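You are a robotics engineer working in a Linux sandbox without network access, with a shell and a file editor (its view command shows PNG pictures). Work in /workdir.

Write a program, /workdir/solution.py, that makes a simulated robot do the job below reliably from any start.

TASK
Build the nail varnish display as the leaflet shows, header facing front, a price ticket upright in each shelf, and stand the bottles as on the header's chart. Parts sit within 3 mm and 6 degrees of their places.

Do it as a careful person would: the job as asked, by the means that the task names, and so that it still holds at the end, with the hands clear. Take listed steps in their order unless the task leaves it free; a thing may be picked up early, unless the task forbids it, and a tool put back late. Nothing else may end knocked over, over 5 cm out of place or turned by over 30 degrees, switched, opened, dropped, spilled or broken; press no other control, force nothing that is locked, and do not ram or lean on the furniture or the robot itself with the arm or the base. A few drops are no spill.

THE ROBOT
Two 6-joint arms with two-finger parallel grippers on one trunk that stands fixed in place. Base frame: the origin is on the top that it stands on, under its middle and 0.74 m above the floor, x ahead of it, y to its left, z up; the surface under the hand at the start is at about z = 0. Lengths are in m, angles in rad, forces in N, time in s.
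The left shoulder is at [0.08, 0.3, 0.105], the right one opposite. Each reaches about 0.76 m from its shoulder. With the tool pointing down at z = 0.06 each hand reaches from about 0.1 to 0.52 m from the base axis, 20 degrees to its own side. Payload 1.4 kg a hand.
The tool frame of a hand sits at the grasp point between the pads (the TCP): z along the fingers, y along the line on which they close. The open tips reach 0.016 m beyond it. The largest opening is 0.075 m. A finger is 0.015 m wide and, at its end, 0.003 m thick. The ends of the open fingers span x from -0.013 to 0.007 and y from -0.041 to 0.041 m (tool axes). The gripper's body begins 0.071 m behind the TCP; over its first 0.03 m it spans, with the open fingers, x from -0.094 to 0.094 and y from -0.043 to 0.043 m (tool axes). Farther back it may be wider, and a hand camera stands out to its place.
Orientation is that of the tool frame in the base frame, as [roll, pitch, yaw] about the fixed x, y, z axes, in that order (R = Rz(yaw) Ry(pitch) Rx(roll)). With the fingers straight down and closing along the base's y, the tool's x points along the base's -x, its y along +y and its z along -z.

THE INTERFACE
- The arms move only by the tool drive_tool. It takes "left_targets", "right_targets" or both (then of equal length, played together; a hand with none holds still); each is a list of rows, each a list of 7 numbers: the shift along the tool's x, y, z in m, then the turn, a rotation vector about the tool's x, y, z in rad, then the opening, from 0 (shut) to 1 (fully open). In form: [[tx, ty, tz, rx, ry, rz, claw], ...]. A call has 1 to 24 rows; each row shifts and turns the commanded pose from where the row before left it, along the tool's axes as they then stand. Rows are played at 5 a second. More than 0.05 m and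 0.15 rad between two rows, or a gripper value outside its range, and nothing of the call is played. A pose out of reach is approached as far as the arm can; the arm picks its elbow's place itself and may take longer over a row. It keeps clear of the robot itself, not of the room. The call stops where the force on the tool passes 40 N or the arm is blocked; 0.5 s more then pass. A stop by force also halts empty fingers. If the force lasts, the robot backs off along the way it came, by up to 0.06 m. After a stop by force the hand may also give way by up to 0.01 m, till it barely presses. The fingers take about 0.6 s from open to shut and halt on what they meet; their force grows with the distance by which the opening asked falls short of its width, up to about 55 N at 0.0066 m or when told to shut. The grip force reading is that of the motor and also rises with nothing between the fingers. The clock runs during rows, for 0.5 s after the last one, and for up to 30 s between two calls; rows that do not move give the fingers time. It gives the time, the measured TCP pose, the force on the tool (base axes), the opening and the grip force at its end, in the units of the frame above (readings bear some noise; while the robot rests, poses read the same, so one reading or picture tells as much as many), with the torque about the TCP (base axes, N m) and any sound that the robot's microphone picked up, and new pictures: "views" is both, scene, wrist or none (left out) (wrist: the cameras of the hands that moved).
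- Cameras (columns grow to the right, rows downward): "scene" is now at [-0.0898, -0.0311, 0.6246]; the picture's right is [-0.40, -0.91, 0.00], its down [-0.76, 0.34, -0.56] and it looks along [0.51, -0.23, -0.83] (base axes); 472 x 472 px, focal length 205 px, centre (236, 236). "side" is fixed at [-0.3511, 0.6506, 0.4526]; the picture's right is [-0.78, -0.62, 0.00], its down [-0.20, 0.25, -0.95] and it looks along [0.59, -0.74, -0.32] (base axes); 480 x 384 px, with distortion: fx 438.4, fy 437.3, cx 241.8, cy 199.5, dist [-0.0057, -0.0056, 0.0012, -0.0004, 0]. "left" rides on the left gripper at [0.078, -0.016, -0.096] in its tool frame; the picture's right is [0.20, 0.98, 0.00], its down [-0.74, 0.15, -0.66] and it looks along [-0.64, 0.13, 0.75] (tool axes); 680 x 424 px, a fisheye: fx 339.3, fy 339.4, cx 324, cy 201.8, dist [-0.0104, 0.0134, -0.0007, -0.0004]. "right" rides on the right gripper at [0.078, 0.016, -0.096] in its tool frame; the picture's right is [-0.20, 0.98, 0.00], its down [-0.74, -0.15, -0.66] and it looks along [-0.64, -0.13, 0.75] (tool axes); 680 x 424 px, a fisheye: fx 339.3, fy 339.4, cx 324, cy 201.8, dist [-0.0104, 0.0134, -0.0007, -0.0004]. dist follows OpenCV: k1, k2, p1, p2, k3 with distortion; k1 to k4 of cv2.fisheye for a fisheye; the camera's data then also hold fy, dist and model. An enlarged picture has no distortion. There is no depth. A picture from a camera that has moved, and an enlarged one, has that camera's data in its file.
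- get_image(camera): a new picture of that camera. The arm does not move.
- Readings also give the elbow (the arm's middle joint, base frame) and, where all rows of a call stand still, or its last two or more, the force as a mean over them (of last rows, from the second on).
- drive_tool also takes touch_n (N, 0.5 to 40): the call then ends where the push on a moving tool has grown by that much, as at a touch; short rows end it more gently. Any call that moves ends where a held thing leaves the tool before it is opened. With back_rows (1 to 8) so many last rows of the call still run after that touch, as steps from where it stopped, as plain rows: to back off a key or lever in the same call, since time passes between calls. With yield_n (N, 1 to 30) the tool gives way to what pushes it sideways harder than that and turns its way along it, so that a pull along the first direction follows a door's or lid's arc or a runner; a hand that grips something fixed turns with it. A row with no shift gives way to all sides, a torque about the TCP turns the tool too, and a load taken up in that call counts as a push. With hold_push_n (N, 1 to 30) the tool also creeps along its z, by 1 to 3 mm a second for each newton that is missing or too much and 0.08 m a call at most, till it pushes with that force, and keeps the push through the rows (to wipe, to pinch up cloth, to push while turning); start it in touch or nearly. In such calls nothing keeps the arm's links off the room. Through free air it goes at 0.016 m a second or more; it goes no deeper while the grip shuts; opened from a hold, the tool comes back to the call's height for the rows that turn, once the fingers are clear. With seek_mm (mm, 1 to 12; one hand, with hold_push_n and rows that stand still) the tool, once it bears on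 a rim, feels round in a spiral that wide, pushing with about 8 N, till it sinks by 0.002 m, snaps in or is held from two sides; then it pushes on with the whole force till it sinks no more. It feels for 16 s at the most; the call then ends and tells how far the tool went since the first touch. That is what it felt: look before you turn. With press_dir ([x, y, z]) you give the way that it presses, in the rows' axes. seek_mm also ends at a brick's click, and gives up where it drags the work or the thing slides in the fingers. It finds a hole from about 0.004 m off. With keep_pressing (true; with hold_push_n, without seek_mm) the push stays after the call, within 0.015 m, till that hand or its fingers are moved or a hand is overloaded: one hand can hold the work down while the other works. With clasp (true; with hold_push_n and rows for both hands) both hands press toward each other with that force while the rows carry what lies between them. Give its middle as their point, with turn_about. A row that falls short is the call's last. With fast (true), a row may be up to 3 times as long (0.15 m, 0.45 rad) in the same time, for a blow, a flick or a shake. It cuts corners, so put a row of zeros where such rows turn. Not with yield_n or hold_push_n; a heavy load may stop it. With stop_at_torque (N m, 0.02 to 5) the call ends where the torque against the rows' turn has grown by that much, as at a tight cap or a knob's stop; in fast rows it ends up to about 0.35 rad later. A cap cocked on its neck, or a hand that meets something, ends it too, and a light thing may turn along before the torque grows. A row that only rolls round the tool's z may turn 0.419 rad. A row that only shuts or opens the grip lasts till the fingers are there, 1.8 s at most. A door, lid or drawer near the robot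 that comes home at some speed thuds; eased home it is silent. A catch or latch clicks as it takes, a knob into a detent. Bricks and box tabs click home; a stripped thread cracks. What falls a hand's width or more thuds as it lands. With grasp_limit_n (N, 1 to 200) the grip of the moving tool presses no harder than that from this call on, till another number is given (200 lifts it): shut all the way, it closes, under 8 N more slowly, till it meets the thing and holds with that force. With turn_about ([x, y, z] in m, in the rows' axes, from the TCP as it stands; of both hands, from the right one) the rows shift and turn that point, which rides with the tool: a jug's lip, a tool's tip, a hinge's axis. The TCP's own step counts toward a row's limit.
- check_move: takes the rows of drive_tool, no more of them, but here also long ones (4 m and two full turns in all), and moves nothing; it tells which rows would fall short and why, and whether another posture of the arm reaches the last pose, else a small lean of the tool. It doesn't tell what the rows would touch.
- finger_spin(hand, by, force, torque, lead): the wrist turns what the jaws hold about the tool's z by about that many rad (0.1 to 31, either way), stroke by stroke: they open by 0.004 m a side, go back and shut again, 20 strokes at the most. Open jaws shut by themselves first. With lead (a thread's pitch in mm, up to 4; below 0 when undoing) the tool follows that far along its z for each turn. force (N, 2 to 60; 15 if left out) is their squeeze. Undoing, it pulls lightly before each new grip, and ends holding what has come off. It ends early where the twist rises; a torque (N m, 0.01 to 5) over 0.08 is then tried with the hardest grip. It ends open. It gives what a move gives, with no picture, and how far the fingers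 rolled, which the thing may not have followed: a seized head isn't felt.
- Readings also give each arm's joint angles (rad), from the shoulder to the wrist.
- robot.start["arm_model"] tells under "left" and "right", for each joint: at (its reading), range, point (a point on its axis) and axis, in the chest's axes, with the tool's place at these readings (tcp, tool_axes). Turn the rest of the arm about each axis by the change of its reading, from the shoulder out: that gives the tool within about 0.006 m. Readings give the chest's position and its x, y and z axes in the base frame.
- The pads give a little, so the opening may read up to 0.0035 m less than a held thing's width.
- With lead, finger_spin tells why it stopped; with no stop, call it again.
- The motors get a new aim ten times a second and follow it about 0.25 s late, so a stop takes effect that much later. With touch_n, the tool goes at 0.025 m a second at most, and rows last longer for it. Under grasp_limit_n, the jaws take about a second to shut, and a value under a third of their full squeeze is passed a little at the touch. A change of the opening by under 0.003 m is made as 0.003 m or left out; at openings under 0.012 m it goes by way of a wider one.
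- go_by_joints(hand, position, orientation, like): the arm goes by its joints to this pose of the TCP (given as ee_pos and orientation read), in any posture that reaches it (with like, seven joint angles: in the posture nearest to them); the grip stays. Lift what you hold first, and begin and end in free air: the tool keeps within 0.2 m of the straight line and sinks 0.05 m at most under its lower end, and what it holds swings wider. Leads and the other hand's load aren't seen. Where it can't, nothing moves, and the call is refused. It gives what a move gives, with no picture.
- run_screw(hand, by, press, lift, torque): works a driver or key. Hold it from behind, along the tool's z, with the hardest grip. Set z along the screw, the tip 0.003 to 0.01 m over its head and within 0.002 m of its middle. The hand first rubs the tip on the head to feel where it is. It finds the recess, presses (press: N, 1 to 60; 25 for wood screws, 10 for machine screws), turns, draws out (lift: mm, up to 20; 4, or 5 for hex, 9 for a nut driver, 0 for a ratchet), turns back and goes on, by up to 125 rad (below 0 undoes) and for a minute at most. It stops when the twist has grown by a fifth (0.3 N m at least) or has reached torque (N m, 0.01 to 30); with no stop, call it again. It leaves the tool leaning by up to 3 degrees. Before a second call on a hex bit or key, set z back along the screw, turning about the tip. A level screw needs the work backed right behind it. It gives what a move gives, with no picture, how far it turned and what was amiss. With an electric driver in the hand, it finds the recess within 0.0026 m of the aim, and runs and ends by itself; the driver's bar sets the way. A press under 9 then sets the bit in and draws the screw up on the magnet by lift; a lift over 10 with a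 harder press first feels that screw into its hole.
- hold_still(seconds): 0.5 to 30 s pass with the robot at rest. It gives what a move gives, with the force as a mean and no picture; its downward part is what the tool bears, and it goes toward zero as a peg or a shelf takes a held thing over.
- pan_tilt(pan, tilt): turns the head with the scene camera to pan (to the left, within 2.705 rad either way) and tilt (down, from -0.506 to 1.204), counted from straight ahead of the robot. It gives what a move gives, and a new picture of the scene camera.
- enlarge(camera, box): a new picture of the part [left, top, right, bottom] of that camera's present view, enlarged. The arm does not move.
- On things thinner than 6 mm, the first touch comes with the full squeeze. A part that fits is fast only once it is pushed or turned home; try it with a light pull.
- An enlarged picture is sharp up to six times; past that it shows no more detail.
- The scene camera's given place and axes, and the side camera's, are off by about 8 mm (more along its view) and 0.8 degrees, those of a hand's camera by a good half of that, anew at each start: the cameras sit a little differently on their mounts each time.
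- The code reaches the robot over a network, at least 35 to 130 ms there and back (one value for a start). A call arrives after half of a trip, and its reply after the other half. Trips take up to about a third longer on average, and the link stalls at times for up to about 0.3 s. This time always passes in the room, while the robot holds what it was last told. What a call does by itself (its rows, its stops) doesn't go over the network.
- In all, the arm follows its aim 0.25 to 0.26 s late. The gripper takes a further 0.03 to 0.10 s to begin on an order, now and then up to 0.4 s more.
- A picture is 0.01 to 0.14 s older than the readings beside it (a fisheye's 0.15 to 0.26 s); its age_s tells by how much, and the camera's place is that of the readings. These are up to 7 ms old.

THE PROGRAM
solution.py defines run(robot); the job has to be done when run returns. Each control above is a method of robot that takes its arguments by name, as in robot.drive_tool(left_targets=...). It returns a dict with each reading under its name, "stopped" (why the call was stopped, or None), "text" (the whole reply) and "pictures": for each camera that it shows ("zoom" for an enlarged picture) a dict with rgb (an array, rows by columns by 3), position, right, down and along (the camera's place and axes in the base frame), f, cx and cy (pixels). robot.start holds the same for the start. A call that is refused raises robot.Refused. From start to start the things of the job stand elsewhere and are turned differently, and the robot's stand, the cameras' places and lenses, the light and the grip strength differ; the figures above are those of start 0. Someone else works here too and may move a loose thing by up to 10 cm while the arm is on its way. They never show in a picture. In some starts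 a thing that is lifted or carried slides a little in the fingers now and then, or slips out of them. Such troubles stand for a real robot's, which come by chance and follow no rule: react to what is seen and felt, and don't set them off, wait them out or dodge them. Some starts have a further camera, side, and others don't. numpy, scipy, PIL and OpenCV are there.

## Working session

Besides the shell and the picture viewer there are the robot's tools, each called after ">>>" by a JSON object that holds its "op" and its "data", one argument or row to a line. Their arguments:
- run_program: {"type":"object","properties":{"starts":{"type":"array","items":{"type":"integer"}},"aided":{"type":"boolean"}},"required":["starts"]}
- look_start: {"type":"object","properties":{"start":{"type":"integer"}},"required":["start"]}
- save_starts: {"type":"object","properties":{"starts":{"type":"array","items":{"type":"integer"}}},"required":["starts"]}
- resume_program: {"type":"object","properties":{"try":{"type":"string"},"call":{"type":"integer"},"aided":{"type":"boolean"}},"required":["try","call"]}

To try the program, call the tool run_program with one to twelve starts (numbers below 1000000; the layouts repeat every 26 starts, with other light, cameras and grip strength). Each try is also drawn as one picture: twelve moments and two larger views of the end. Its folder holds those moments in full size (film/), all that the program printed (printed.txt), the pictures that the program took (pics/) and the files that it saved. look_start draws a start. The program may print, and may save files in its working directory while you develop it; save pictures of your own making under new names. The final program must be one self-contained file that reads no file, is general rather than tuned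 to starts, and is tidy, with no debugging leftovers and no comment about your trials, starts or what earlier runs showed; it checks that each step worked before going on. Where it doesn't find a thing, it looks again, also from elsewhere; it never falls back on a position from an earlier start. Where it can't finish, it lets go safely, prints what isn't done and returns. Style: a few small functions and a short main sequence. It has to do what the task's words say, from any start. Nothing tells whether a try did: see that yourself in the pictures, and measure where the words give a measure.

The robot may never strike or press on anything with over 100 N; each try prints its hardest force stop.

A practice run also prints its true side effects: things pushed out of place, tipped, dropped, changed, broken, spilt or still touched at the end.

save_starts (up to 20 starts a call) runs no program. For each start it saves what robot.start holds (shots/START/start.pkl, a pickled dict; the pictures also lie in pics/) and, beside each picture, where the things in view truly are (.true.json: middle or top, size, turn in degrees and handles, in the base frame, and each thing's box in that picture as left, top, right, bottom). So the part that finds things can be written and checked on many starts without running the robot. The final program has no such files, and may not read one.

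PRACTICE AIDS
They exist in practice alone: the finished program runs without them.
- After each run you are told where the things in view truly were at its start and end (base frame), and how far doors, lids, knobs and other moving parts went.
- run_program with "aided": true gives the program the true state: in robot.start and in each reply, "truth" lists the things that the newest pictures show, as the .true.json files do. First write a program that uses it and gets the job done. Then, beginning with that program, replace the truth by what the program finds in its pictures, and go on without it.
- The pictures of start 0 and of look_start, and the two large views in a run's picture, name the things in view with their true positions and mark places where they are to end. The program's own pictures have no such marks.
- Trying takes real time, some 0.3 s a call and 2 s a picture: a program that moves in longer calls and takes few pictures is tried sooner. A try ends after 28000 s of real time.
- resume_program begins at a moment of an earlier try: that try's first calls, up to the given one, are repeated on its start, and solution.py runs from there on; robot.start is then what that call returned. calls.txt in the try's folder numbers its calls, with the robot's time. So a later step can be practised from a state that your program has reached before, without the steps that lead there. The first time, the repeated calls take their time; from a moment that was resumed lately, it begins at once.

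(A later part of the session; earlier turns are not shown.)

```bash
cd /workdir && ls && wc -l src/*.py core.py && wc -l runs/019_start19/log.txt && grep -nE "MOVE|lower|TROUBLE|gap|placed" runs/019_start19/log.txt | tail -60 | cut -c1-220
```

```text
__pycache__
ana1.py
ana2.py
ana3.py
ana4.py
build.py
core.py
dbg.py
dev.py
dry.py
feas.py
feas2.py
fit1.py
fit2.py
fit3.py
lay.py
lib.py
mont.py
mos.py
o1.txt
o2.txt
off.py
off2.py
pics
plot.py
rect.py
runs
shots
solution.py
src
start0
surveys
sweepres.pkl
t1.py
t10.py
t11.py
t12.py
t2.py
t3.py
t4.py
t5.py
t6.py
t7.py
t8.py
t9.py
trk.py
   141 src/1_geometry.py
   145 src/2_parts.py
   215 src/3_vision.py
   168 src/4_arm.py
   338 src/5_world.py
   265 src/6_planner.py
   136 src/7_skills.py
   129 src/8_job.py
  1537 core.py
  3074 total
280 runs/019_start19/log.txt
126: 830  778 c289   lower False calls 3 0.5 -1.7 8.8 0.6 0.8 0.3
129: 867  805 c298   lower False calls 3 1.1 -0.6 8.5 0.6 0.7 0.4
132: 904  827 c305   lower False calls 3 -0.4 0.3 8.9 0.7 0.8 0.3
136: 947  853 c314   lower False calls 3 0.2 -1.2 8.4 0.6 0.8 0.4
137: 951  856 c315 TROUBLE in place the ticket does not go in
139: 953  856 c316   gap 1.1 hold -4.8 -1.0 0.1 -0.5 1.0 -0.4
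142: 997  889 c325   lower False calls 3 3.1 2.5 9.6 1.1 -0.2 0.5
145:1030  914 c334   lower True calls 3 -0.3 -0.0 -0.1 0.3 -0.1 0.1
148:1036  918 c338   placed 0.9 -0.1 -0.4 0.5 0.2 -0.0
149:1037  918 c338 MOVE ticket 0 right 1.9 (420 -295 6 y98) -> (313 44 92 y-89) pad(0 0 26) w2 tilt 15
151:1049  938 c346 TROUBLE in pick the fingers missed the ticket
152:1050  938 c346 MOVE ticket 0 right 2.0 (371 -301 6 y98) -> (313 44 92 y-89) pad(0 0 26) w2 tilt 15
155:1066  957 c355   gap 1.1 hold -1.0 0.1 -0.2 -0.2 1.5 -0.3
158:1119  990 c364   lower False calls 3 0.7 -0.5 8.1 0.6 0.7 0.2
161:1164 1017 c373   lower True calls 3 0.5 0.8 -0.1 -0.3 -0.5 0.5
164:1171 1022 c377   placed 0.2 0.9 -0.3 -0.2 -0.4 0.7
166:1172 1022 c377 MOVE ticket 1 right 1.5 (469 -288 6 y98) -> (267 43 64 y-89) pad(0 0 26) w2 tilt 15
168:1189 1049 c386 TROUBLE in pick the fingers missed the ticket
169:1190 1049 c386 MOVE ticket 1 right 1.8 (470 -290 6 y97) -> (267 43 64 y-89) pad(0 0 26) w2 tilt 15
172:1206 1068 c395   gap 1.1 hold 4.4 0.2 1.6 0.1 -1.7 -0.3
175:1256 1100 c404   lower False calls 3 -2.4 0.8 8.5 0.3 1.1 0.5
178:1303 1128 c413   lower True calls 4 -0.5 -0.9 -1.1 0.2 0.1 0.0
181:1310 1133 c417   placed -1.0 0.6 -1.2 -0.3 0.5 179.4
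183:1310 1133 c417 MOVE ticket 2 right 1.7 (421 -295 6 y98) -> (221 42 36 y-89) pad(0 0 26) w2 tilt 0
186:1328 1156 c426   gap 0.9 hold -1.9 -0.1 -1.2 0.0 -0.7 -0.4
190:1407 1206 c439   lower False calls 6 0.8 2.0 8.8 0.8 1.2 0.2
193:1448 1233 c448   lower False calls 3 -0.3 0.2 9.4 0.6 0.9 0.7
196:1485 1257 c456   lower False calls 3 0.9 -0.5 9.3 0.3 0.6 0.4
199:1519 1278 c463   lower False calls 3 0.4 0.4 9.8 0.5 0.9 0.3
202:1556 1300 c470   lower False calls 3 1.4 0.5 10.0 0.4 0.6 0.4
203:1558 1303 c471 TROUBLE in place the ticket does not go in
205:1560 1303 c472   gap 0.9 hold -2.7 1.0 -0.8 0.0 -0.5 -1.0
208:1597 1327 c480   lower False calls 3 0.4 -1.0 10.1 0.5 0.9 0.4
211:1632 1349 c487   lower False calls 3 0.1 -1.6 10.2 0.5 1.0 0.4
214:1674 1376 c496   lower False calls 3 1.0 -1.7 9.8 0.4 0.8 0.3
217:1712 1397 c503   lower False calls 3 0.4 -1.3 10.7 0.3 0.6 0.3
221:1754 1424 c512   lower False calls 3 -0.8 0.3 10.1 0.5 1.0 0.5
222:1757 1426 c513 TROUBLE in place the ticket does not go in
224:1758 1426 c514   gap 0.9 hold -2.9 0.8 -0.1 -0.2 -0.8 -1.1
227:1798 1461 c524   lower False calls 3 1.4 -3.9 11.8 -0.8 -0.1 -0.1
230:1829 1488 c533   lower False calls 3 0.1 -5.3 11.0 -1.3 0.3 -0.3
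233:1855 1509 c540   lower False calls 3 0.9 -4.8 11.3 -1.0 0.1 -0.2
236:1880 1530 c547   lower False calls 3 1.2 -4.9 10.4 -1.2 0.1 -0.3
239:1905 1552 c554   lower False calls 3 0.6 -5.2 10.2 -1.4 0.2 -0.2
240:1908 1554 c555 TROUBLE in place the ticket does not go in
242:1909 1554 c556   gap 0.9 hold -1.4 -0.4 -1.5 0.0 -1.0 -0.6
245:1939 1581 c565   lower False calls 3 0.8 -5.7 9.4 -0.9 0.1 -0.2
248:1970 1608 c574   lower False calls 3 0.6 -5.8 9.3 -1.2 0.4 -0.3
251:2001 1634 c583   lower False calls 3 -0.2 -5.6 8.8 -1.2 0.4 -0.2
254:2026 1658 c591   lower False calls 3 0.5 -4.8 8.3 -0.9 0.4 -0.2
257:2050 1680 c598   lower False calls 3 0.3 -4.2 8.5 -0.9 0.2 -0.2
258:2053 1683 c599 TROUBLE in place the ticket does not go in
260:2054 1683 c600   gap 0.9 hold -1.0 -0.5 -3.3 0.1 -0.6 -0.7
263:2078 1704 c607   lower False calls 3 0.8 -4.8 7.9 -0.8 0.2 -0.2
266:2101 1725 c614   lower False calls 3 1.0 -4.1 7.6 -0.8 0.2 0.0
269:2131 1752 c623   lower False calls 3 -0.6 -4.1 7.8 -1.0 0.2 -0.2
272:2176 1790 c634   lower False calls 6 1.7 -5.2 7.1 -1.4 0.2 0.0
275:2221 1828 c645   lower False calls 6 1.0 -5.4 6.9 -1.5 0.1 0.0
276:2224 1831 c646 TROUBLE in place the ticket does not go in
278:2226 1831 c647 TROUBLE in carry the ticket cannot be put down
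```

```bash
cd /workdir && cat src/1_*.py src/2_*.py
```

```text
"""Builds the nail varnish display: sides, shelves, header, tickets, then the bottles.

Parts are found by fitting their known outlines to enlarged pictures. The display's base
also serves as the target on which arms and cameras are calibrated. Poses are 4x4 matrices
in the robot's base frame; the parts' drawings are in mm.
"""
import itertools

import cv2
import numpy as np
from scipy import ndimage
from scipy.linalg import block_diag
from scipy.optimize import least_squares, linear_sum_assignment
from scipy.sparse.csgraph import dijkstra
from scipy.spatial.transform import Rotation

MM, DEG = 1e-3, np.pi / 180
X, Y, Z = np.eye(3)
NO_BOXES = np.zeros((0, 15))
RANDOM = np.random.default_rng(0)


class Trouble(Exception):
    """A step did not work out; it may be tried again."""


# ---------------------------------------------------------------- geometry

def unit(v):
    return v / (np.linalg.norm(v, axis=-1, keepdims=True) + 1e-12)


def frame(place=(0, 0, 0), turn=(0, 0, 0)):
    """The pose, or poses, at a place with a rotation vector."""
    place, turn = np.broadcast_arrays(np.asarray(place, float), np.asarray(turn, float))
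    pose = np.zeros(place.shape[:-1] + (4, 4))
    pose[..., :3, :3] = Rotation.from_rotvec(turn.reshape(-1, 3).copy()).as_matrix().reshape(place.shape + (3,))
    pose[..., :3, 3], pose[..., 3, 3] = place, 1
    return pose


def twist(x):
    return frame(x[..., :3], x[..., 3:])


def inv(pose):
    return np.linalg.inv(pose)


def offset(a, b):
    """Shift and turn from pose a to pose b, in a's axes."""
    step = inv(a) @ b
    return np.r_[step[:3, 3], Rotation.from_matrix(step[:3, :3]).as_rotvec()]


def apply(pose, points):
    return np.asarray(points) @ np.swapaxes(pose[..., :3, :3], -1, -2) + (pose[..., None, :3, 3] if pose.ndim > 2 else pose[:3, 3])


def restated(covariance, pose):
    """A covariance of small shifts and turns, carried from a pose's own axes to those that the pose is given in."""
    axes = pose[:3, :3]
    carry = np.block([[axes, np.cross(pose[:3, 3], axes.T).T], [0 * axes, axes]])
    return carry @ covariance @ carry.T


def yaw_of(pose):
    return np.arctan2(pose[1, 0], pose[0, 0])


def distance(a, b):
    return np.linalg.norm(a[..., :3, 3] - b[..., :3, 3], axis=-1)


def raised(pose, height):
    return frame(Z * height) @ pose


def backed(tool, way):
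    return tool @ frame(-Z * way)


def grid(*axes):
    """All combinations of the given values, one to a row."""
    return np.stack(np.meshgrid(*axes, indexing='ij'), -1).reshape(-1, len(axes)).astype(float)


def span(reach, step):
    return np.arange(-int(reach / step), int(reach / step) + 1) * step


def pointing(places, heading, tilt, lean=0):
    """Tool poses: fingers down, tipped by tilt toward the heading and by lean sideways."""
    heading, tilt, lean = (np.asarray(a, float)[..., None] for a in (heading, tilt, lean))
    return frame(places, Z * heading) @ frame(turn=X * lean) @ frame(turn=Y * (np.pi - tilt))


def boxes_of(spans):
    """Boxes (rows of centre, half size and axes) from x0, x1, y0, y1, z0, z1 in mm."""
    spans = np.reshape(spans, (-1, 3, 2)) * MM
    return np.c_[spans.mean(2), abs(spans[..., 1] - spans[..., 0]) / 2, np.tile(np.eye(3).ravel(), (len(spans), 1))]


def placed(boxes, pose):
    return np.c_[apply(pose, boxes[:, :3]), boxes[:, 3:6], (pose[:3, :3] @ boxes[:, 6:].reshape(-1, 3, 3)).reshape(-1, 9)]


def in_box_axes(points, boxes):
    """Points (..., 3) as seen from each box: (..., boxes, 3)."""
    axes = boxes[:, 6:].reshape(-1, 3, 3)
    local = points @ np.hstack(axes) - np.einsum('ki,kij->kj', boxes[:, :3], axes).ravel()
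    return local.reshape(points.shape[:-1] + (len(boxes), 3))


def box_distance(points, boxes):
    """Distance from each point to the nearest box."""
    if not len(boxes):
        return np.ones(points.shape[:-1])
    outside = np.maximum(abs(in_box_axes(points, boxes)) - boxes[:, 3:6], 0)
    return np.sqrt(np.einsum('...i,...i', outside, outside).min(-1))


def behind_boxes(eye, points, boxes, grow):
    if not len(boxes) or not len(points):
        return np.zeros(len(points), bool)
    start, half = in_box_axes(eye, boxes), boxes[:, 3:6] + grow
    ray = in_box_axes(points, boxes) - start + 1e-12
    a, b = (-half - start) / ray, (half - start) / ray
    enter, leave = np.minimum(a, b).max(-1), np.maximum(a, b).min(-1)
    return ((enter < leave) & (enter < 1) & (leave > 0)).any(1)


def behind_balls(eye, points, balls, grow):
    """Balls are rows of centre and radius; those round the eye itself hide nothing."""
    balls = balls[np.linalg.norm(balls[:, :3] - eye, axis=1) > balls[:, 3] + 10 * MM]
    ray, centre = points - eye, balls[:, :3] - eye
    along, length = ray @ centre.T, (ray ** 2).sum(1)[:, None]
    share = np.clip(along / length, 0, 1)
    return ((centre ** 2).sum(1) - 2 * share * along + share ** 2 * length < (balls[:, 3] + grow) ** 2).any(1)


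# ---------------------------------------------------------------- the parts

class Shape:
    """A part's drawing: edges to look for, boxes that it fills, points that show its colour."""

    def __init__(self, tint=None, tinted=(), holder=()):
        self.tint, self.tinted, self.holder = tint, np.array(tinted) * MM, boxes_of(holder)
        self.edges, self.boxes, self.balls = np.zeros((0, 13)), NO_BOXES, np.zeros((0, 4))

    def edge(self, a, b, face, other_face, rounding=0):
        a, b = np.array(a, float), np.array(b, float)
        count = max(1, int(np.linalg.norm(b - a) / 2))
        rest = np.r_[unit(b - a), face, other_face, rounding * MM]
        self.edges = np.vstack([self.edges] + [np.r_[(a + (b - a) * (k + .5) / count) * MM, rest] for k in range(count)])

    def mark(self, points, face):
            self.edge(a, b, face, face)

    def prism(self, outline, axis, low, high, rounding=0):
        """An anticlockwise outline drawn out along an axis; a third number thins that corner."""
        def corner(point, level):
            return np.insert(np.array(point[:2], float), axis, np.sign(level) * point[2] / 2 if point[2:] else level)

        def outward(a, b):
            return unit(np.insert([b[1] - a[1], a[0] - b[0]], axis, 0.))

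        for before, a, b in zip(outline[-1:] + outline, outline, outline[1:] + outline[:1]):
            for level, face in ((high, np.eye(3)[axis]), (low, -np.eye(3)[axis])):
                self.edge(corner(a, level), corner(b, level), face, outward(a, b), rounding)
            if (a[0] - before[0]) * (b[1] - a[1]) > (a[1] - before[1]) * (b[0] - a[0]):
                self.edge(corner(a, low), corner(a, high), outward(before, a), outward(a, b), rounding)

    def fill(self, *spans):
        box = boxes_of(spans)[0]
        radius = box[3:6].min()
        counts = np.ceil(2 * (box[3:6] - radius) / max(radius, 14 * MM)).astype(int) + 1
        centres = box[:3] + grid(*(np.linspace(-h, h, n) for h, n in zip(box[3:6] - radius, counts)))
        self.boxes = np.vstack([self.boxes, box])
        self.balls = np.vstack([self.balls, np.c_[centres, np.full(len(centres), radius)]])

    def block(self, x0, x1, y0, y1, z0, z1, rounding=0):
        self.fill(x0, x1, y0, y1, z0, z1)
        self.prism([(x0, y0), (x1, y0), (x1, y1), (x0, y1)], 2, z0, z1, rounding)


def rectangle(x, y, half_x, half_y, z):
    return [(x + i * half_x, y + j * half_y, z) for i, j in ((-1, -1), (1, -1), (1, 1), (-1, 1), (-1, -1))]


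def arc(x, y, z, radius, start=0, end=360, pieces=24):
    return [(x + radius * np.cos(a), y + radius * np.sin(a), z) for a in np.linspace(start, end, pieces + 1) * DEG]


def base_shape():
    shape = Shape('pink', grid((-40, -20, 0, 20, 40), (-77,), (6,)))
    shape.block(-94.9, 94.9, -86.9, 86.9, 0, 6, 1.3)
    for x in (-70, 70):
        for wall, cap in ((-7.2, -83.7), (3, 79.7)):
            shape.block(x + wall, x + wall + 4.2, -79.7, 79.7, 6, 24.1, 1.3)
            shape.block(x - 7.2, x + 7.2, cap, cap + 4, 6, 24.8, 1.3)
    shape.mark(rectangle(0, -77.05, 50, 9.05, 6.45), Z)
    return shape


def side_shape():
    shape = Shape('purple', [(0, y, z) for y, top in ((-74, 22), (-50, 31), (-28, 48), (-4, 59), (18, 76), (42, 87), (75, 108))
                             for z in np.linspace(21, top, top // 25 + 1)], (-28, 28, -64, 64, -6, 18))
    outline = [(-79, 2.5), (-76.5, 0), (76.5, 0), (79, 2.5), (79, 112), (73.1, 112), (71.5, 110.4), (71.5, 92),
               (67.5, 92), (67.5, 110.4), (65.9, 112), (60, 112)]
    for back, front, tab, z in ((60, 13, 42, 80), (13, -33, -4, 52), (-33, -79, -50, 24)):
        outline += [(back, z), (tab + 7, z), (tab + 7, z + 6.2), (tab + 4.5, z + 11.2, 2), (tab - 4.5, z + 11.2, 2),
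                    (tab - 7, z + 6.2), (tab - 7, z), (front, z)]
        shape.fill(-2.5, 2.5, front, back, 0, z)
        shape.fill(-2, 2, tab - 6, tab + 6, z, z + 11)
    shape.fill(-2.5, 2.5, 60, 79, 0, 92)
    for y in (60, 71.5):
        shape.fill(-2.5, 2.5, y, y + 7.5, 92, 112)
    shape.prism(outline, 0, -2.5, 2.5)
    return shape


def shelf_shape():
    shape = Shape('white', grid((-80, -58, -20, 20, 58, 80), (-8, 16), (16,)))
    shape.block(-86, 86, -21.5, 21.5, 0, 16)
    shape.mark(rectangle(0, -15.5, 25.9, 1.7, 16), Z)
    for x in (-70, 70):
        shape.mark(rectangle(x, 6, 3.2, 7.7, 16), Z)
    for x in (-40, 0, 40):
        shape.mark(arc(x, 6, 14.8, 12.65, pieces=36), Z)
    return shape


def header_shape():
    shape = Shape('pink', [(x, 0, z) for x in (-75, -35, 5, 40, 75) for z in (40, 65)] + [(-75, 0, 125), (5, 0, 128)],
                  (-53, 53, -18, 18, -6, 20))
    outline = [(-86, 0)]
    for x in (-70, 70):
        outline += [(x - 5.8, 0), (x - 3.3, 2.5), (x - 3.3, 8), (x + 3.3, 8), (x + 3.3, 2.5), (x + 5.8, 0)]
    shape.prism(outline + [(86, 0), (86, 129.6), (80.6, 135), (-80.6, 135), (-86, 129.6)], 1, -1.5, 1.5)
    shape.fill(-86, 86, -1.5, 1.5, 0, 135)
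    for outline in [rectangle(48, 102.15, 30, 26.15, 0)] + [arc(x, z, 0, 7.2, pieces=16) for x, _, z in CHART / MM]:
        shape.mark([(x, -1.6, z) for x, z, _ in outline], -Y)
    return shape


def ticket_shape():
    shape = Shape('yellow', grid((-20, 0, 20), (0,), (17, 30)), (-17, 17, -25, 25, -6, 12))
    shape.prism([(-25, 2.4), (-22.6, 0), (22.6, 0), (25, 2.4), (25, 33.5), (-25, 33.5)], 1, -1, 1)
    shape.fill(-25, 25, -1, 1, 0, 33.5)
    return shape


def bottle_shape():
    """Drawn as it looks from its -y side; it is turned to face each camera."""
    shape = Shape('any', [(0, 0, 50)])
    lines = [arc(0, 0, 65.5, 7.14, 0, 180, 12), arc(0, 0, 66, 5.87), arc(0, 0, 37.6, 7.27, 195, 345, 10),
             arc(0, 0, 2.2, 11.8, 180, 360, 14), arc(0, 0, 30.9, 12, 0, 40, 4), arc(0, 0, 30.9, 12, 140, 180, 4)]
    for way in (-1, 1):
        lines += [[(way * 7.27, 0, 39), (way * 7.14, 0, 65)], [(way * 12, 0, 3), (way * 12, 0, 30)]]
    for line in lines:
        shape.mark(line, (0, -.6, .8))
    shape.fill(-11, 11, -11, 11, 0, 37)
    shape.fill(-7, 7, -7, 7, 37, 66)
    return shape


# The chart's dots on the header, and the seats on the base in the leaflet's order: bottles from the back row on.
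CHART = np.array([(x, -1.6, z) for z in (118.2, 102, 85.8) for x in (30, 48, 66)]) * MM
SHELVES = [(0, -56, 30), (0, -10, 58), (0, 36, 86)]
SEATS = {'side': [(-70, 0, 6), (70, 0, 6)], 'shelf': SHELVES, 'header': [(0, 69.5, 90)],
         'ticket': [(0, y - 15.5, z + 6) for _, y, z in SHELVES[::-1]],
         'bottle': [(x, y + 6, z + 6) for _, y, z in SHELVES[::-1] for x in (-40, 0, 40)]}
SEATS = {kind: frame(np.array(places) * MM) for kind, places in SEATS.items()}
SHAPES = {'base': base_shape(), 'side': side_shape(), 'shelf': shelf_shape(), 'header': header_shape(),
          'ticket': ticket_shape(), 'bottle': bottle_shape()}
COUNTS = {'base': 1, **{kind: len(seats) for kind, seats in SEATS.items()}}
STEPS = [(kind, number) for kind in SEATS for number in range(COUNTS[kind])]
VARNISH = np.vstack([grid((-3, 3), (-3, 3), [66]), grid((-5, 0, 5), [-11.5], (12, 20, 27))]) * MM  # where a bottle shows its colour


def rest_height(kind):
    return 6 * MM if len(SHAPES[kind].holder) else 0
```

```bash
cd /workdir && cat src/3_*.py src/4_*.py
```

```text
# ---------------------------------------------------------------- vision

TINTS = {'pink': (305, 358, .15, .75), 'purple': (250, 305, .2, 1), 'yellow': (44, 70, .5, 1), 'white': (0, 360, 0, .3),
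         'any': (0, 360, 0, 1)}


class View:
    """A pinhole picture with its camera's pose, and the balls of the robot that may hide things in it."""

    def __init__(self, image, pose, lens, balls):
        self.image = cv2.GaussianBlur(image.astype(np.float32), (0, 0), .7)
        self.pose, self.focal, self.centre, self.balls = pose, lens[0, 0], lens[:2, 2], balls
        self.size, self.maps = np.array(image.shape[1::-1]), {}

    @property
    def eye(self):
        return self.pose[:3, 3]

    def pixels(self, points):
        local = (points - self.eye) @ self.pose[:3, :3]
        return self.focal * local[..., :2] / np.maximum(local[..., 2:], 1e-4) + self.centre

    def shows(self, points):
        pixels = self.pixels(points)
        return ((pixels > 3) & (pixels < self.size - 4)).all(-1)

    def sees(self, points, boxes):
        seen = self.shows(points)
        seen[seen] = ~behind_boxes(self.eye, points[seen], boxes, .7 * MM) & ~behind_balls(self.eye, points[seen], self.balls, 1.5 * MM)
        return seen

    def colours(self, pixels):
        spots = pixels.reshape(len(pixels), -1, 2).astype(np.float32)
        found = cv2.remap(self.image, spots, None, cv2.INTER_LINEAR, borderMode=cv2.BORDER_REPLICATE)
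        return found.reshape(pixels.shape[:-1] + (3,))

    def look_up(self, table, pixels, shrink=1, layer=0):
        x, y = (np.clip((pixels[..., k] + .5) / shrink, 0, table.shape[2 - k] - 1).astype(int) for k in (0, 1))
        return table[layer, y, x]

    def tinted(self, tint, points):
        """Whether the picture has this tint at, or right beside, the points."""
        if tint not in self.maps:
            hue, saturation, value = cv2.split(cv2.cvtColor(self.image, cv2.COLOR_RGB2HSV))
            low, high, pale, deep = TINTS[tint]
            mask = (hue >= low) & (hue <= high) & (saturation >= pale) & (saturation <= deep) & (value > 25)
            self.maps[tint] = np.pad(ndimage.maximum_filter(mask, 5)[1:-1, 1:-1], 1)[None]
        return self.look_up(self.maps[tint], self.pixels(points))

    def edginess(self, shrink):
        """For eight directions, how strong an edge runs that way at each pixel of the shrunken picture."""
        if shrink not in self.maps:
            small = cv2.resize(self.image, None, fx=1 / shrink, fy=1 / shrink, interpolation=cv2.INTER_AREA)
            dx, dy = cv2.Sobel(small, -1, 1, 0) / 8, cv2.Sobel(small, -1, 0, 1) / 8
            xx, xy, yy = (dx * dx).sum(-1), (dx * dy).sum(-1), (dy * dy).sum(-1)
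            strength, layers = np.sqrt(xx + yy), []
            for sin, cos in ((np.sin(a), np.cos(a)) for a in np.arange(8) * np.pi / 8):
                share = (xx * sin ** 2 - 2 * xy * sin * cos + yy * cos ** 2) / (xx + yy + 1e-6)
                layers.append(np.pad(cv2.GaussianBlur(share ** 3 * strength / (strength + 8), (0, 0), 1)[1:-1, 1:-1], 1))
            self.maps[shrink] = np.array(layers, np.float32)
        return self.maps[shrink]


def facing(view, kind, poses):
    """Bottles are turned about their axis to face the camera; other parts stay as they are."""
    if kind != 'bottle':
        return poses
    eye = inv(poses) @ np.r_[view.eye, 1]
    return poses @ frame(turn=Z * np.arctan2(eye[..., :1], -eye[..., 1:2]))


def seen_edges(view, shape, pose, boxes):
    """Points and directions, in the part's axes, of the edges in view, and their share of those that face the camera."""
    points, along, face, other_face, rounding = np.split(shape.edges, [3, 6, 9, 12], 1)
    eye = apply(inv(pose), view.eye)
    sight = unit(eye - points)
    a, b = (face * sight).sum(1), (other_face * sight).sum(1)
    outward = unit(np.cross(along, sight))
    outward *= np.sign((outward * (face + other_face)).sum(1))[:, None]
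    points = points + rounding * (np.where((a * b < 0)[:, None], outward, unit(face + other_face)) - face - other_face)
    turned_to = (np.maximum(a, b) > .05) & ((a == b) | ~behind_boxes(eye, points, shape.boxes, -.4 * MM))
    seen = np.flatnonzero(turned_to)[view.sees(apply(pose, points[turned_to]), boxes)]
    return points[seen], along[seen], len(seen) / max(1, turned_to.sum())


def edge_scores(view, points, along, poses, step, faces=None):
    """How well edges lie on the picture's edges at each pose, with a tolerance of about half a step."""
    depth = max((poses[:, :3, 3].mean(0) - view.eye) @ view.pose[:3, 2], distance(poses, view.pose).mean() / 2)
    shrink = int(np.clip(round(.6 * step * view.focal / depth), 1, 8))
    scores = []
    for some in np.array_split(poses, len(poses) // 2000 + 1):
        pixels = view.pixels(apply(some, points))
        run = view.pixels(apply(some, points + along * MM)) - pixels
        layer = np.round(np.arctan2(run[..., 1], run[..., 0]) * 8 / np.pi).astype(int) % 8
        found = view.look_up(view.edginess(shrink), pixels, shrink, layer)
        if faces is not None:
            sight = (inv(some) @ np.r_[view.eye, 1])[:, None, :3] - points
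            found = found * (np.maximum((sight * faces[:, :3]).sum(-1), (sight * faces[:, 3:]).sum(-1)) > 0)
        scores.append(found.mean(1))
    return np.concatenate(scores)


def edge_offsets(view, pixels, normals, reach):
    """Places and weights of the picture's edges along each normal."""
    steps = np.arange(-reach - 2, reach + 3)
    sideways = np.array([-1.5, 0, 1.5])[:, None] * (normals[:, ::-1] * [-1, 1])[:, None, None]
    patch = view.colours(pixels[:, None, None] + steps[:, None, None] * normals[:, None, None] + sideways)
    slope = np.linalg.norm((patch[:, 2:] - patch[:, :-2]).mean(2), axis=-1) / 2
    askew = np.linalg.norm(patch[:, 2:-2, 2] - patch[:, 2:-2, 0], axis=-1) / 3
    a, b, c = slope[:, :-2], slope[:, 1:-1], slope[:, 2:]
    peak = (b > a) & (b >= c) & (b > 1)
    weights = peak * b / (b + 2.5) * b ** 2 / (b ** 2 + 6 * askew ** 2 + 1e-6)
    return steps[2:-2] + peak * .5 * (a - c) / np.minimum(a - 2 * b + c, -1e-6), weights


class Fit:
    """A part's pose pulled from a start onto the picture's edges, and toward a guess that has the given covariance."""

    def __init__(self, view, kind, start, guess, covariance, boxes):
        self.pose, self.quality, self.seen, shape = start, 0, 0, SHAPES[kind]
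        points, along, share = seen_edges(view, shape, start, boxes)
        if len(points) < 12:
            return
        prior, rows = 4 * np.linalg.inv(covariance), np.arange(len(points))
        for width in (3, 2, 1.5, 1, 1):
            world = apply(self.pose, points)
            pixels = view.pixels(world)
            normals = unit(view.pixels(apply(self.pose, points + along * 1e-4)) - pixels)[:, ::-1] * [1, -1]
            places, weights = edge_offsets(view, pixels, normals, int(2.5 * width) + 2)
            local = (world - view.eye) @ view.pose[:3, :3]
            pull = view.focal / local[:, 2:] * np.c_[normals, -(normals * local[:, :2]).sum(1) / local[:, 2]]
            pull = pull @ view.pose[:3, :3].T @ self.pose[:3, :3]
            jacobian, drift, step = np.c_[pull, np.cross(points, pull)], offset(guess, self.pose), np.zeros(6)
            for _ in range(4):
                match = weights * np.exp(-.5 * ((places - (jacobian @ step)[:, None]) / width) ** 2)
                best = match.argmax(1)
                weighted = jacobian.T * match[rows, best] / width ** 2
                step = np.linalg.solve(weighted @ jacobian + prior, weighted @ places[rows, best] - prior @ drift)
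            self.pose = self.pose @ twist(step)
        spots = apply(self.pose, shape.tinted)
        tinted = view.tinted(shape.tint, spots[view.sees(spots, boxes)])
        self.quality = match[rows, best].mean() * min(1, (tinted.sum() + 2) / (.85 * len(tinted) + 2))
        self.seen = share
        self.covariance = 4 * np.linalg.inv(weighted @ jacobian + prior)


def best_apart(poses, scores, count, apart):
    """The best poses, none of which lies like a better one."""
    marks = np.c_[poses[:, :3, 3], poses[:, :3, 0] * 40 * MM]
    scores, chosen = scores.copy(), []
    while len(chosen) < count and scores.max() > 0:
        chosen.append(scores.argmax())
        scores[np.linalg.norm(marks - marks[chosen[-1]], axis=1) < apart] = 0
    return poses[chosen]


def track(view, kind, guess, covariance, boxes):
    """The best fit among poses that are drawn ever more closely round the guess."""
    turned_back = inv(facing(view, kind, guess)) @ guess
    guess, covariance = guess @ inv(turned_back), restated(covariance, turned_back)
    points, along, _ = seen_edges(view, SHAPES[kind], guess, boxes)
    starts = [guess]
    if len(points) >= 12:
        thin, root = len(points) // 120 + 1, np.linalg.cholesky(covariance)
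        step = np.sqrt(np.trace(covariance[:3, :3]) + np.trace(covariance[3:, 3:]) * (points ** 2).sum(1).mean()) / 4
        draws = np.zeros((30, 6))
        for scale in .4 ** np.arange(1 + max(0, np.log(step / MM) / np.log(2.5))):
            draws = np.repeat(draws, int(30 + 120 * scale * min(1, step / (8 * MM))), 0)
            draws += scale * RANDOM.normal(size=draws.shape) @ root.T
            scores = edge_scores(view, points[::thin], along[::thin], guess @ twist(draws), step * scale)
            draws = draws[np.argsort(-scores)[:30]]
        starts += list(best_apart(guess @ twist(draws), np.arange(30., 0, -1), 4, MM))
    fits = [Fit(view, kind, start, guess, covariance, boxes) for start in starts]
    drifts = [offset(guess, fit.pose) for fit in fits]
    best = fits[np.argmax([fit.quality - .004 * drift @ np.linalg.solve(covariance, drift) for fit, drift in zip(fits, drifts)])]
    best.pose = best.pose @ turned_back
    return best


def spread(shifts, turns):
    """A covariance from deviations in mm and degrees."""
    return np.diag(np.r_[np.multiply(shifts, MM), np.multiply(turns, DEG)] ** 2)


def resting_spread(kind):
    leans = {'side': (1, 2), 'header': (2, 1), 'ticket': (4, 1)}.get(kind, (.7, .7))
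    return spread((4, 4, 2), (*leans, .01 if kind == 'bottle' else 2))


def detect(view, kind, boxes, places):
    """Fits, best first, of parts of one kind that rest at any of the places, turned any way."""
    shape, poses = SHAPES[kind], []
    places = places + Z * rest_height(kind)
    places = places[box_distance(places, boxes) > 8 * MM]
    for yaw in [0] if kind == 'bottle' else np.arange(0, 360, 4) * DEG:
        turned = apply(frame(turn=Z * yaw), shape.tinted)
        left = places[view.tinted(shape.tint, places + turned[0])]
        left = left[view.tinted(shape.tint, left[:, None] + turned).mean(1) > .8]
        poses.append(frame(left, Z * yaw))
    poses = np.concatenate(poses)
    for count, keep in ((25, 3000), (200, 1000)):
        if not len(poses):
            return []
        poses = facing(view, kind, poses)
        edges = shape.edges[::len(shape.edges) // count + 1]
        scores = edge_scores(view, edges[:, :3], edges[:, 3:6], poses, 3 * MM * (2 if count < 50 else 1), edges[:, 6:12])
        best = np.argsort(-scores)[:keep]
        poses, scores = poses[best], scores[best]
    fits = []
    for pose in best_apart(poses, scores, 6 + 3 * COUNTS[kind], 9 * MM):
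        hidden_by = np.vstack([boxes, placed(shape.holder, pose)])
        fits.append(track(view, kind, pose, resting_spread(kind) / 4, hidden_by))
    return sorted(fits, key=lambda fit: -fit.quality)


# ---------------------------------------------------------------- the arms

UPPER_ARM, FOREARM, WRIST, ELBOW_KINK = .264, .2522, .074, .2403
WRIST_TO_TCP = np.array([.044, 0, .1663])
JOINT_RANGE = np.array([(-2.5, 2.5), (-1.536, 2.059), (ELBOW_KINK, 3.054), (-1.536, 1.536), (-1.536, 1.536), (-2.059, 2.059)])
PARKED = np.array([0, -27, 70, 15, 0, 0]) * DEG
FRICTION = np.array([.25, -.7, .9, -.65, .7, .55]) * DEG  # dead band of each joint, signed to shake against each other
WIDEST, LENS = 75 * MM, np.array([.078, 0, -.096])


def link_poses(joints):
    """Upper arm, forearm, wrist and tool, from a point on the turning axis at shoulder height."""
    q = np.moveaxis(np.asarray(joints), -1, 0)[..., None]
    upper = frame(turn=Z * q[0]) @ frame(X * .02, Y * q[1])
    fore = upper @ frame(Z * UPPER_ARM, Y * (q[2] - ELBOW_KINK))
    wrist = fore @ frame(Z * FOREARM, Y * (q[3] + ELBOW_KINK))
    return upper, fore, wrist, wrist @ frame(Z * WRIST, -X * q[4]) @ frame(turn=Z * q[5]) @ frame(WRIST_TO_TCP)


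def joints_for(tool):
    """The inverse of link_poses; a pose out of reach gives a straight elbow."""
    axes = tool[..., :3, :3]
    x, y, z = np.moveaxis(tool[..., :3, 3] - axes @ WRIST_TO_TCP, -1, 0)
    swing = np.arctan2(y, x)
    cos, sin = np.cos(swing)[..., None], np.sin(swing)[..., None]
    out, side, up = cos * axes[..., 0, :] + sin * axes[..., 1, :], cos * axes[..., 1, :] - sin * axes[..., 0, :], axes[..., 2, :]
    pitch = np.arctan2(out[..., 2], up[..., 2]) % (2 * np.pi)
    across = np.cos(pitch)[..., None] * out - np.sin(pitch)[..., None] * up
    r, h = np.hypot(x, y) - .02 - WRIST * np.sin(pitch), z - WRIST * np.cos(pitch)
    bend = np.arccos(np.clip((r * r + h * h - UPPER_ARM ** 2 - FOREARM ** 2) / (2 * UPPER_ARM * FOREARM), -1, 1))
    shoulder = np.arctan2(r, h) - np.arctan2(FOREARM * np.sin(bend), UPPER_ARM + FOREARM * np.cos(bend))
    return np.stack([swing, shoulder, bend + ELBOW_KINK, pitch - shoulder - bend - ELBOW_KINK,
                     np.arcsin(np.clip(side[..., 2], -1, 1)), np.arctan2(-across[..., 1], across[..., 0])], -1)


def row_of_balls(a, b, radius):
    count = int(np.linalg.norm(np.subtract(b, a)) / max(1.4 * radius, 4)) + 2
    return np.c_[np.linspace(a, b, count), np.full(count, radius)] * MM


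def hand_balls(side):
    """The gripper's body, its motor and the camera on its stalk."""
    body = [row_of_balls((x, -29, -76), (x, 29, -76), 15) for x in (-82, -60, -44, -26, -7)]
    return np.vstack(body + [row_of_balls((-44, 0, -110), (-44, 0, -175), 31), row_of_balls((-85, -8, -102), (-85, 8, -102), 16),
                             row_of_balls((-15, 0, -125), (70, side * 15, -114), 8), np.array([89, side * 18, -110, 19]) * MM])


FINGER_ROWS = ((14.5, -4, 1.5), (9, -9, 2), (2, -16, 2.5), (-6, -23, 3.2), (-15, -31, 4.8), (-26, -40, 7), (-38, -52, 10), (-52, -75, 13))
FINGER_BALLS = np.vstack([row_of_balls((7 - r, way * r, z), (back, way * r, z), r) for z, back, r in FINGER_ROWS for way in (-1, 1)])
ARM_BALLS = (row_of_balls((0, 0, -60), (0, 0, 0), 50), row_of_balls((0, 0, 50), (0, 0, 264), 40),
             row_of_balls((-45, 0, 30), (0, 0, 252), 42), row_of_balls((-55, 0, 74), (55, 0, 74), 33))
STAND_BALLS, INNER_BALLS = len(ARM_BALLS[0]) + 1, sum(map(len, ARM_BALLS))


class Arm:
    """One arm. Its joints and tool pose are the true ones, as far as the calibration knows them.

    The errors are six numbers each for its stand, its camera's mount, its joints, and the joints' passing play.
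    """

    def __init__(self, robot, name, errors):
        self.robot, self.name, self.errors, self.hand = robot, name, errors, hand_balls(1 if name == 'right' else -1)
        points = np.array(robot.start['arm_model'][name]['point'])
        self.shoulder = frame(np.r_[points[0, :2], points[1, 2]] + robot.start['chest position'])
        self.opening, self.load, self.hold, self.bias, self.calibrated = WIDEST, None, None, np.zeros(6), False
        self.read(robot.start)
        self.aim = self.reading

    def read(self, reply):
        self.reading = frame(reply[self.name + '_ee_pos'], Rotation.from_euler('xyz', reply[self.name + '_orientation']).as_rotvec())
        self.gap, self.force = reply[self.name + '_finger_gap'], np.array(reply[self.name + '_force'])
        if self.load:
            self.load.pose = self.tool @ self.hold

    @property
    def stand(self):
        return self.shoulder @ twist(self.errors[:6])

    @property
    def misreading(self):
        return self.errors[12:18] + self.errors[18:]

    @property
    def joints(self):
        return joints_for(inv(self.shoulder) @ self.reading) + self.misreading

    @property
    def aimed(self):
        return joints_for(inv(self.shoulder) @ self.aim) + self.misreading - self.bias

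    @property
    def tool(self):
        return self.tool_at(self.joints)

    def tool_at(self, joints):
        return self.stand @ link_poses(joints)[3]

    def solve(self, tools):
        return joints_for(inv(self.stand) @ tools)

    def leeway(self, joints):
        """How far, in rad, the joints are from their stops, from a straight elbow and from a wrist over the shoulder."""
        read = joints - self.misreading
        slopes = np.sin(np.cumsum(read[..., 1:4], -1) - [0, ELBOW_KINK, 0])
        straight = (np.minimum(joints, read)[..., 2] - ELBOW_KINK - .15) / 2
        room = np.minimum(read - JOINT_RANGE[:, 0], JOINT_RANGE[:, 1] - read).min(-1)
        return np.minimum(np.minimum(room, straight), 4 * slopes @ [UPPER_ARM, FOREARM, WRIST])

    def balls(self, joints, gap, laden=False):
        """Centres and radii of balls that cover the stand, the arm, the hand, the load if asked, and the fingers."""
        links = [self.stand @ pose for pose in link_poses(joints)]
        tool = links[-1]
        parts = [*zip([np.broadcast_to(self.stand, tool.shape)] + links, ARM_BALLS + (self.hand,)), (tool, FINGER_BALLS)]
        if laden and self.load:
            parts.insert(-1, (tool @ self.hold, SHAPES[self.load.kind].balls))
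        centres = [apply(pose, balls[:, :3]) for pose, balls in parts]
        centres[-1] += np.sign(FINGER_BALLS[:, 1:2]) * (np.asarray(gap)[..., None] / 2 * tool[..., :3, 1])[..., None, :]
        return np.concatenate(centres, -2), np.concatenate([balls[:, 3] for _, balls in parts])

    def true_camera(self, given):
        """The true pose of a hand camera's picture, from the pose that came with it."""
        lens = frame(apply(inv(self.reading), given[:3, 3]))
        return self.tool @ lens @ twist(self.errors[6:12]) @ inv(lens) @ inv(self.reading) @ given

    def play(self, path, **options):
        """Sends a row for each set of joints, or several where the step is long."""
        rows, opening = [], float(np.clip(self.opening / WIDEST, 0, 1))
        for aim in self.shoulder @ link_poses(np.array(path) + self.bias - self.misreading)[3]:
            step = offset(self.aim, aim)
            for left in range(int(max(np.linalg.norm(step[:3]) / .048, np.linalg.norm(step[3:]) / .145)) + 1, 0, -1):
                step = offset(self.aim, aim) / left
                rows.append([*map(float, step), opening])
                self.aim = self.aim @ twist(step)
        for first in range(0, len(rows), 24):
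            reply = self.robot.drive_tool(**{self.name + '_targets': rows[first:first + 24]}, **options)
            self.read(reply)
            if reply['stopped']:
                self.aim = self.reading
                raise Trouble(f'{self.name} arm: {reply["stopped"]}')

    def glide(self, path, shake=1.):
        """Follows a path. A shake on every joint takes the friction out of them; it fades at the end."""
        sizes = np.broadcast_to(shake, len(path))
        sizes = np.r_[sizes[0] / 2, sizes[1:], sizes[-1] * np.array([.85, .7, .55, .4] if sizes[-1] else []), 0, 0]
        path = np.array([*path] + [path[-1]] * (len(sizes) - len(path)))
        self.play(path + (2.7 * sizes * (-1) ** np.arange(len(path)))[:, None] * FRICTION)

    def line(self, start, end, step):
        """Joints along the straight way between two tool poses."""
        move = offset(start, end)
        count = int(np.hypot(np.linalg.norm(move[:3]), .2 * np.linalg.norm(move[3:])) / step) + 1
        return self.solve(start @ twist(np.linspace(0, 1, count + 1)[1:, None] * move))

    def settle(self, goal, tolerance=MM):
        """Glides to a tool pose nearby, in free air, and learns the bias that brings the joints exactly there."""
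        for gain in (.8, .5, .35):
            self.glide([*self.line(self.tool, goal, 5 * MM), *[self.solve(goal)] * 3])
            miss = offset(self.tool, goal)
            miss = np.linalg.norm(miss[:3]) + .05 * np.linalg.norm(miss[3:])
            limit = (6 if self.load and self.load.kind == 'base' else 1.5) * DEG
            self.bias = np.clip(self.bias + gain * min(1, miss / (2 * MM)) * (self.solve(goal) - self.joints), -limit, limit)
            if miss < tolerance:
                break

    def grip(self, opening, force=200):
        self.opening = opening
        self.play([self.aimed] * (3 if force > 55 else 7), grasp_limit_n=force)
```

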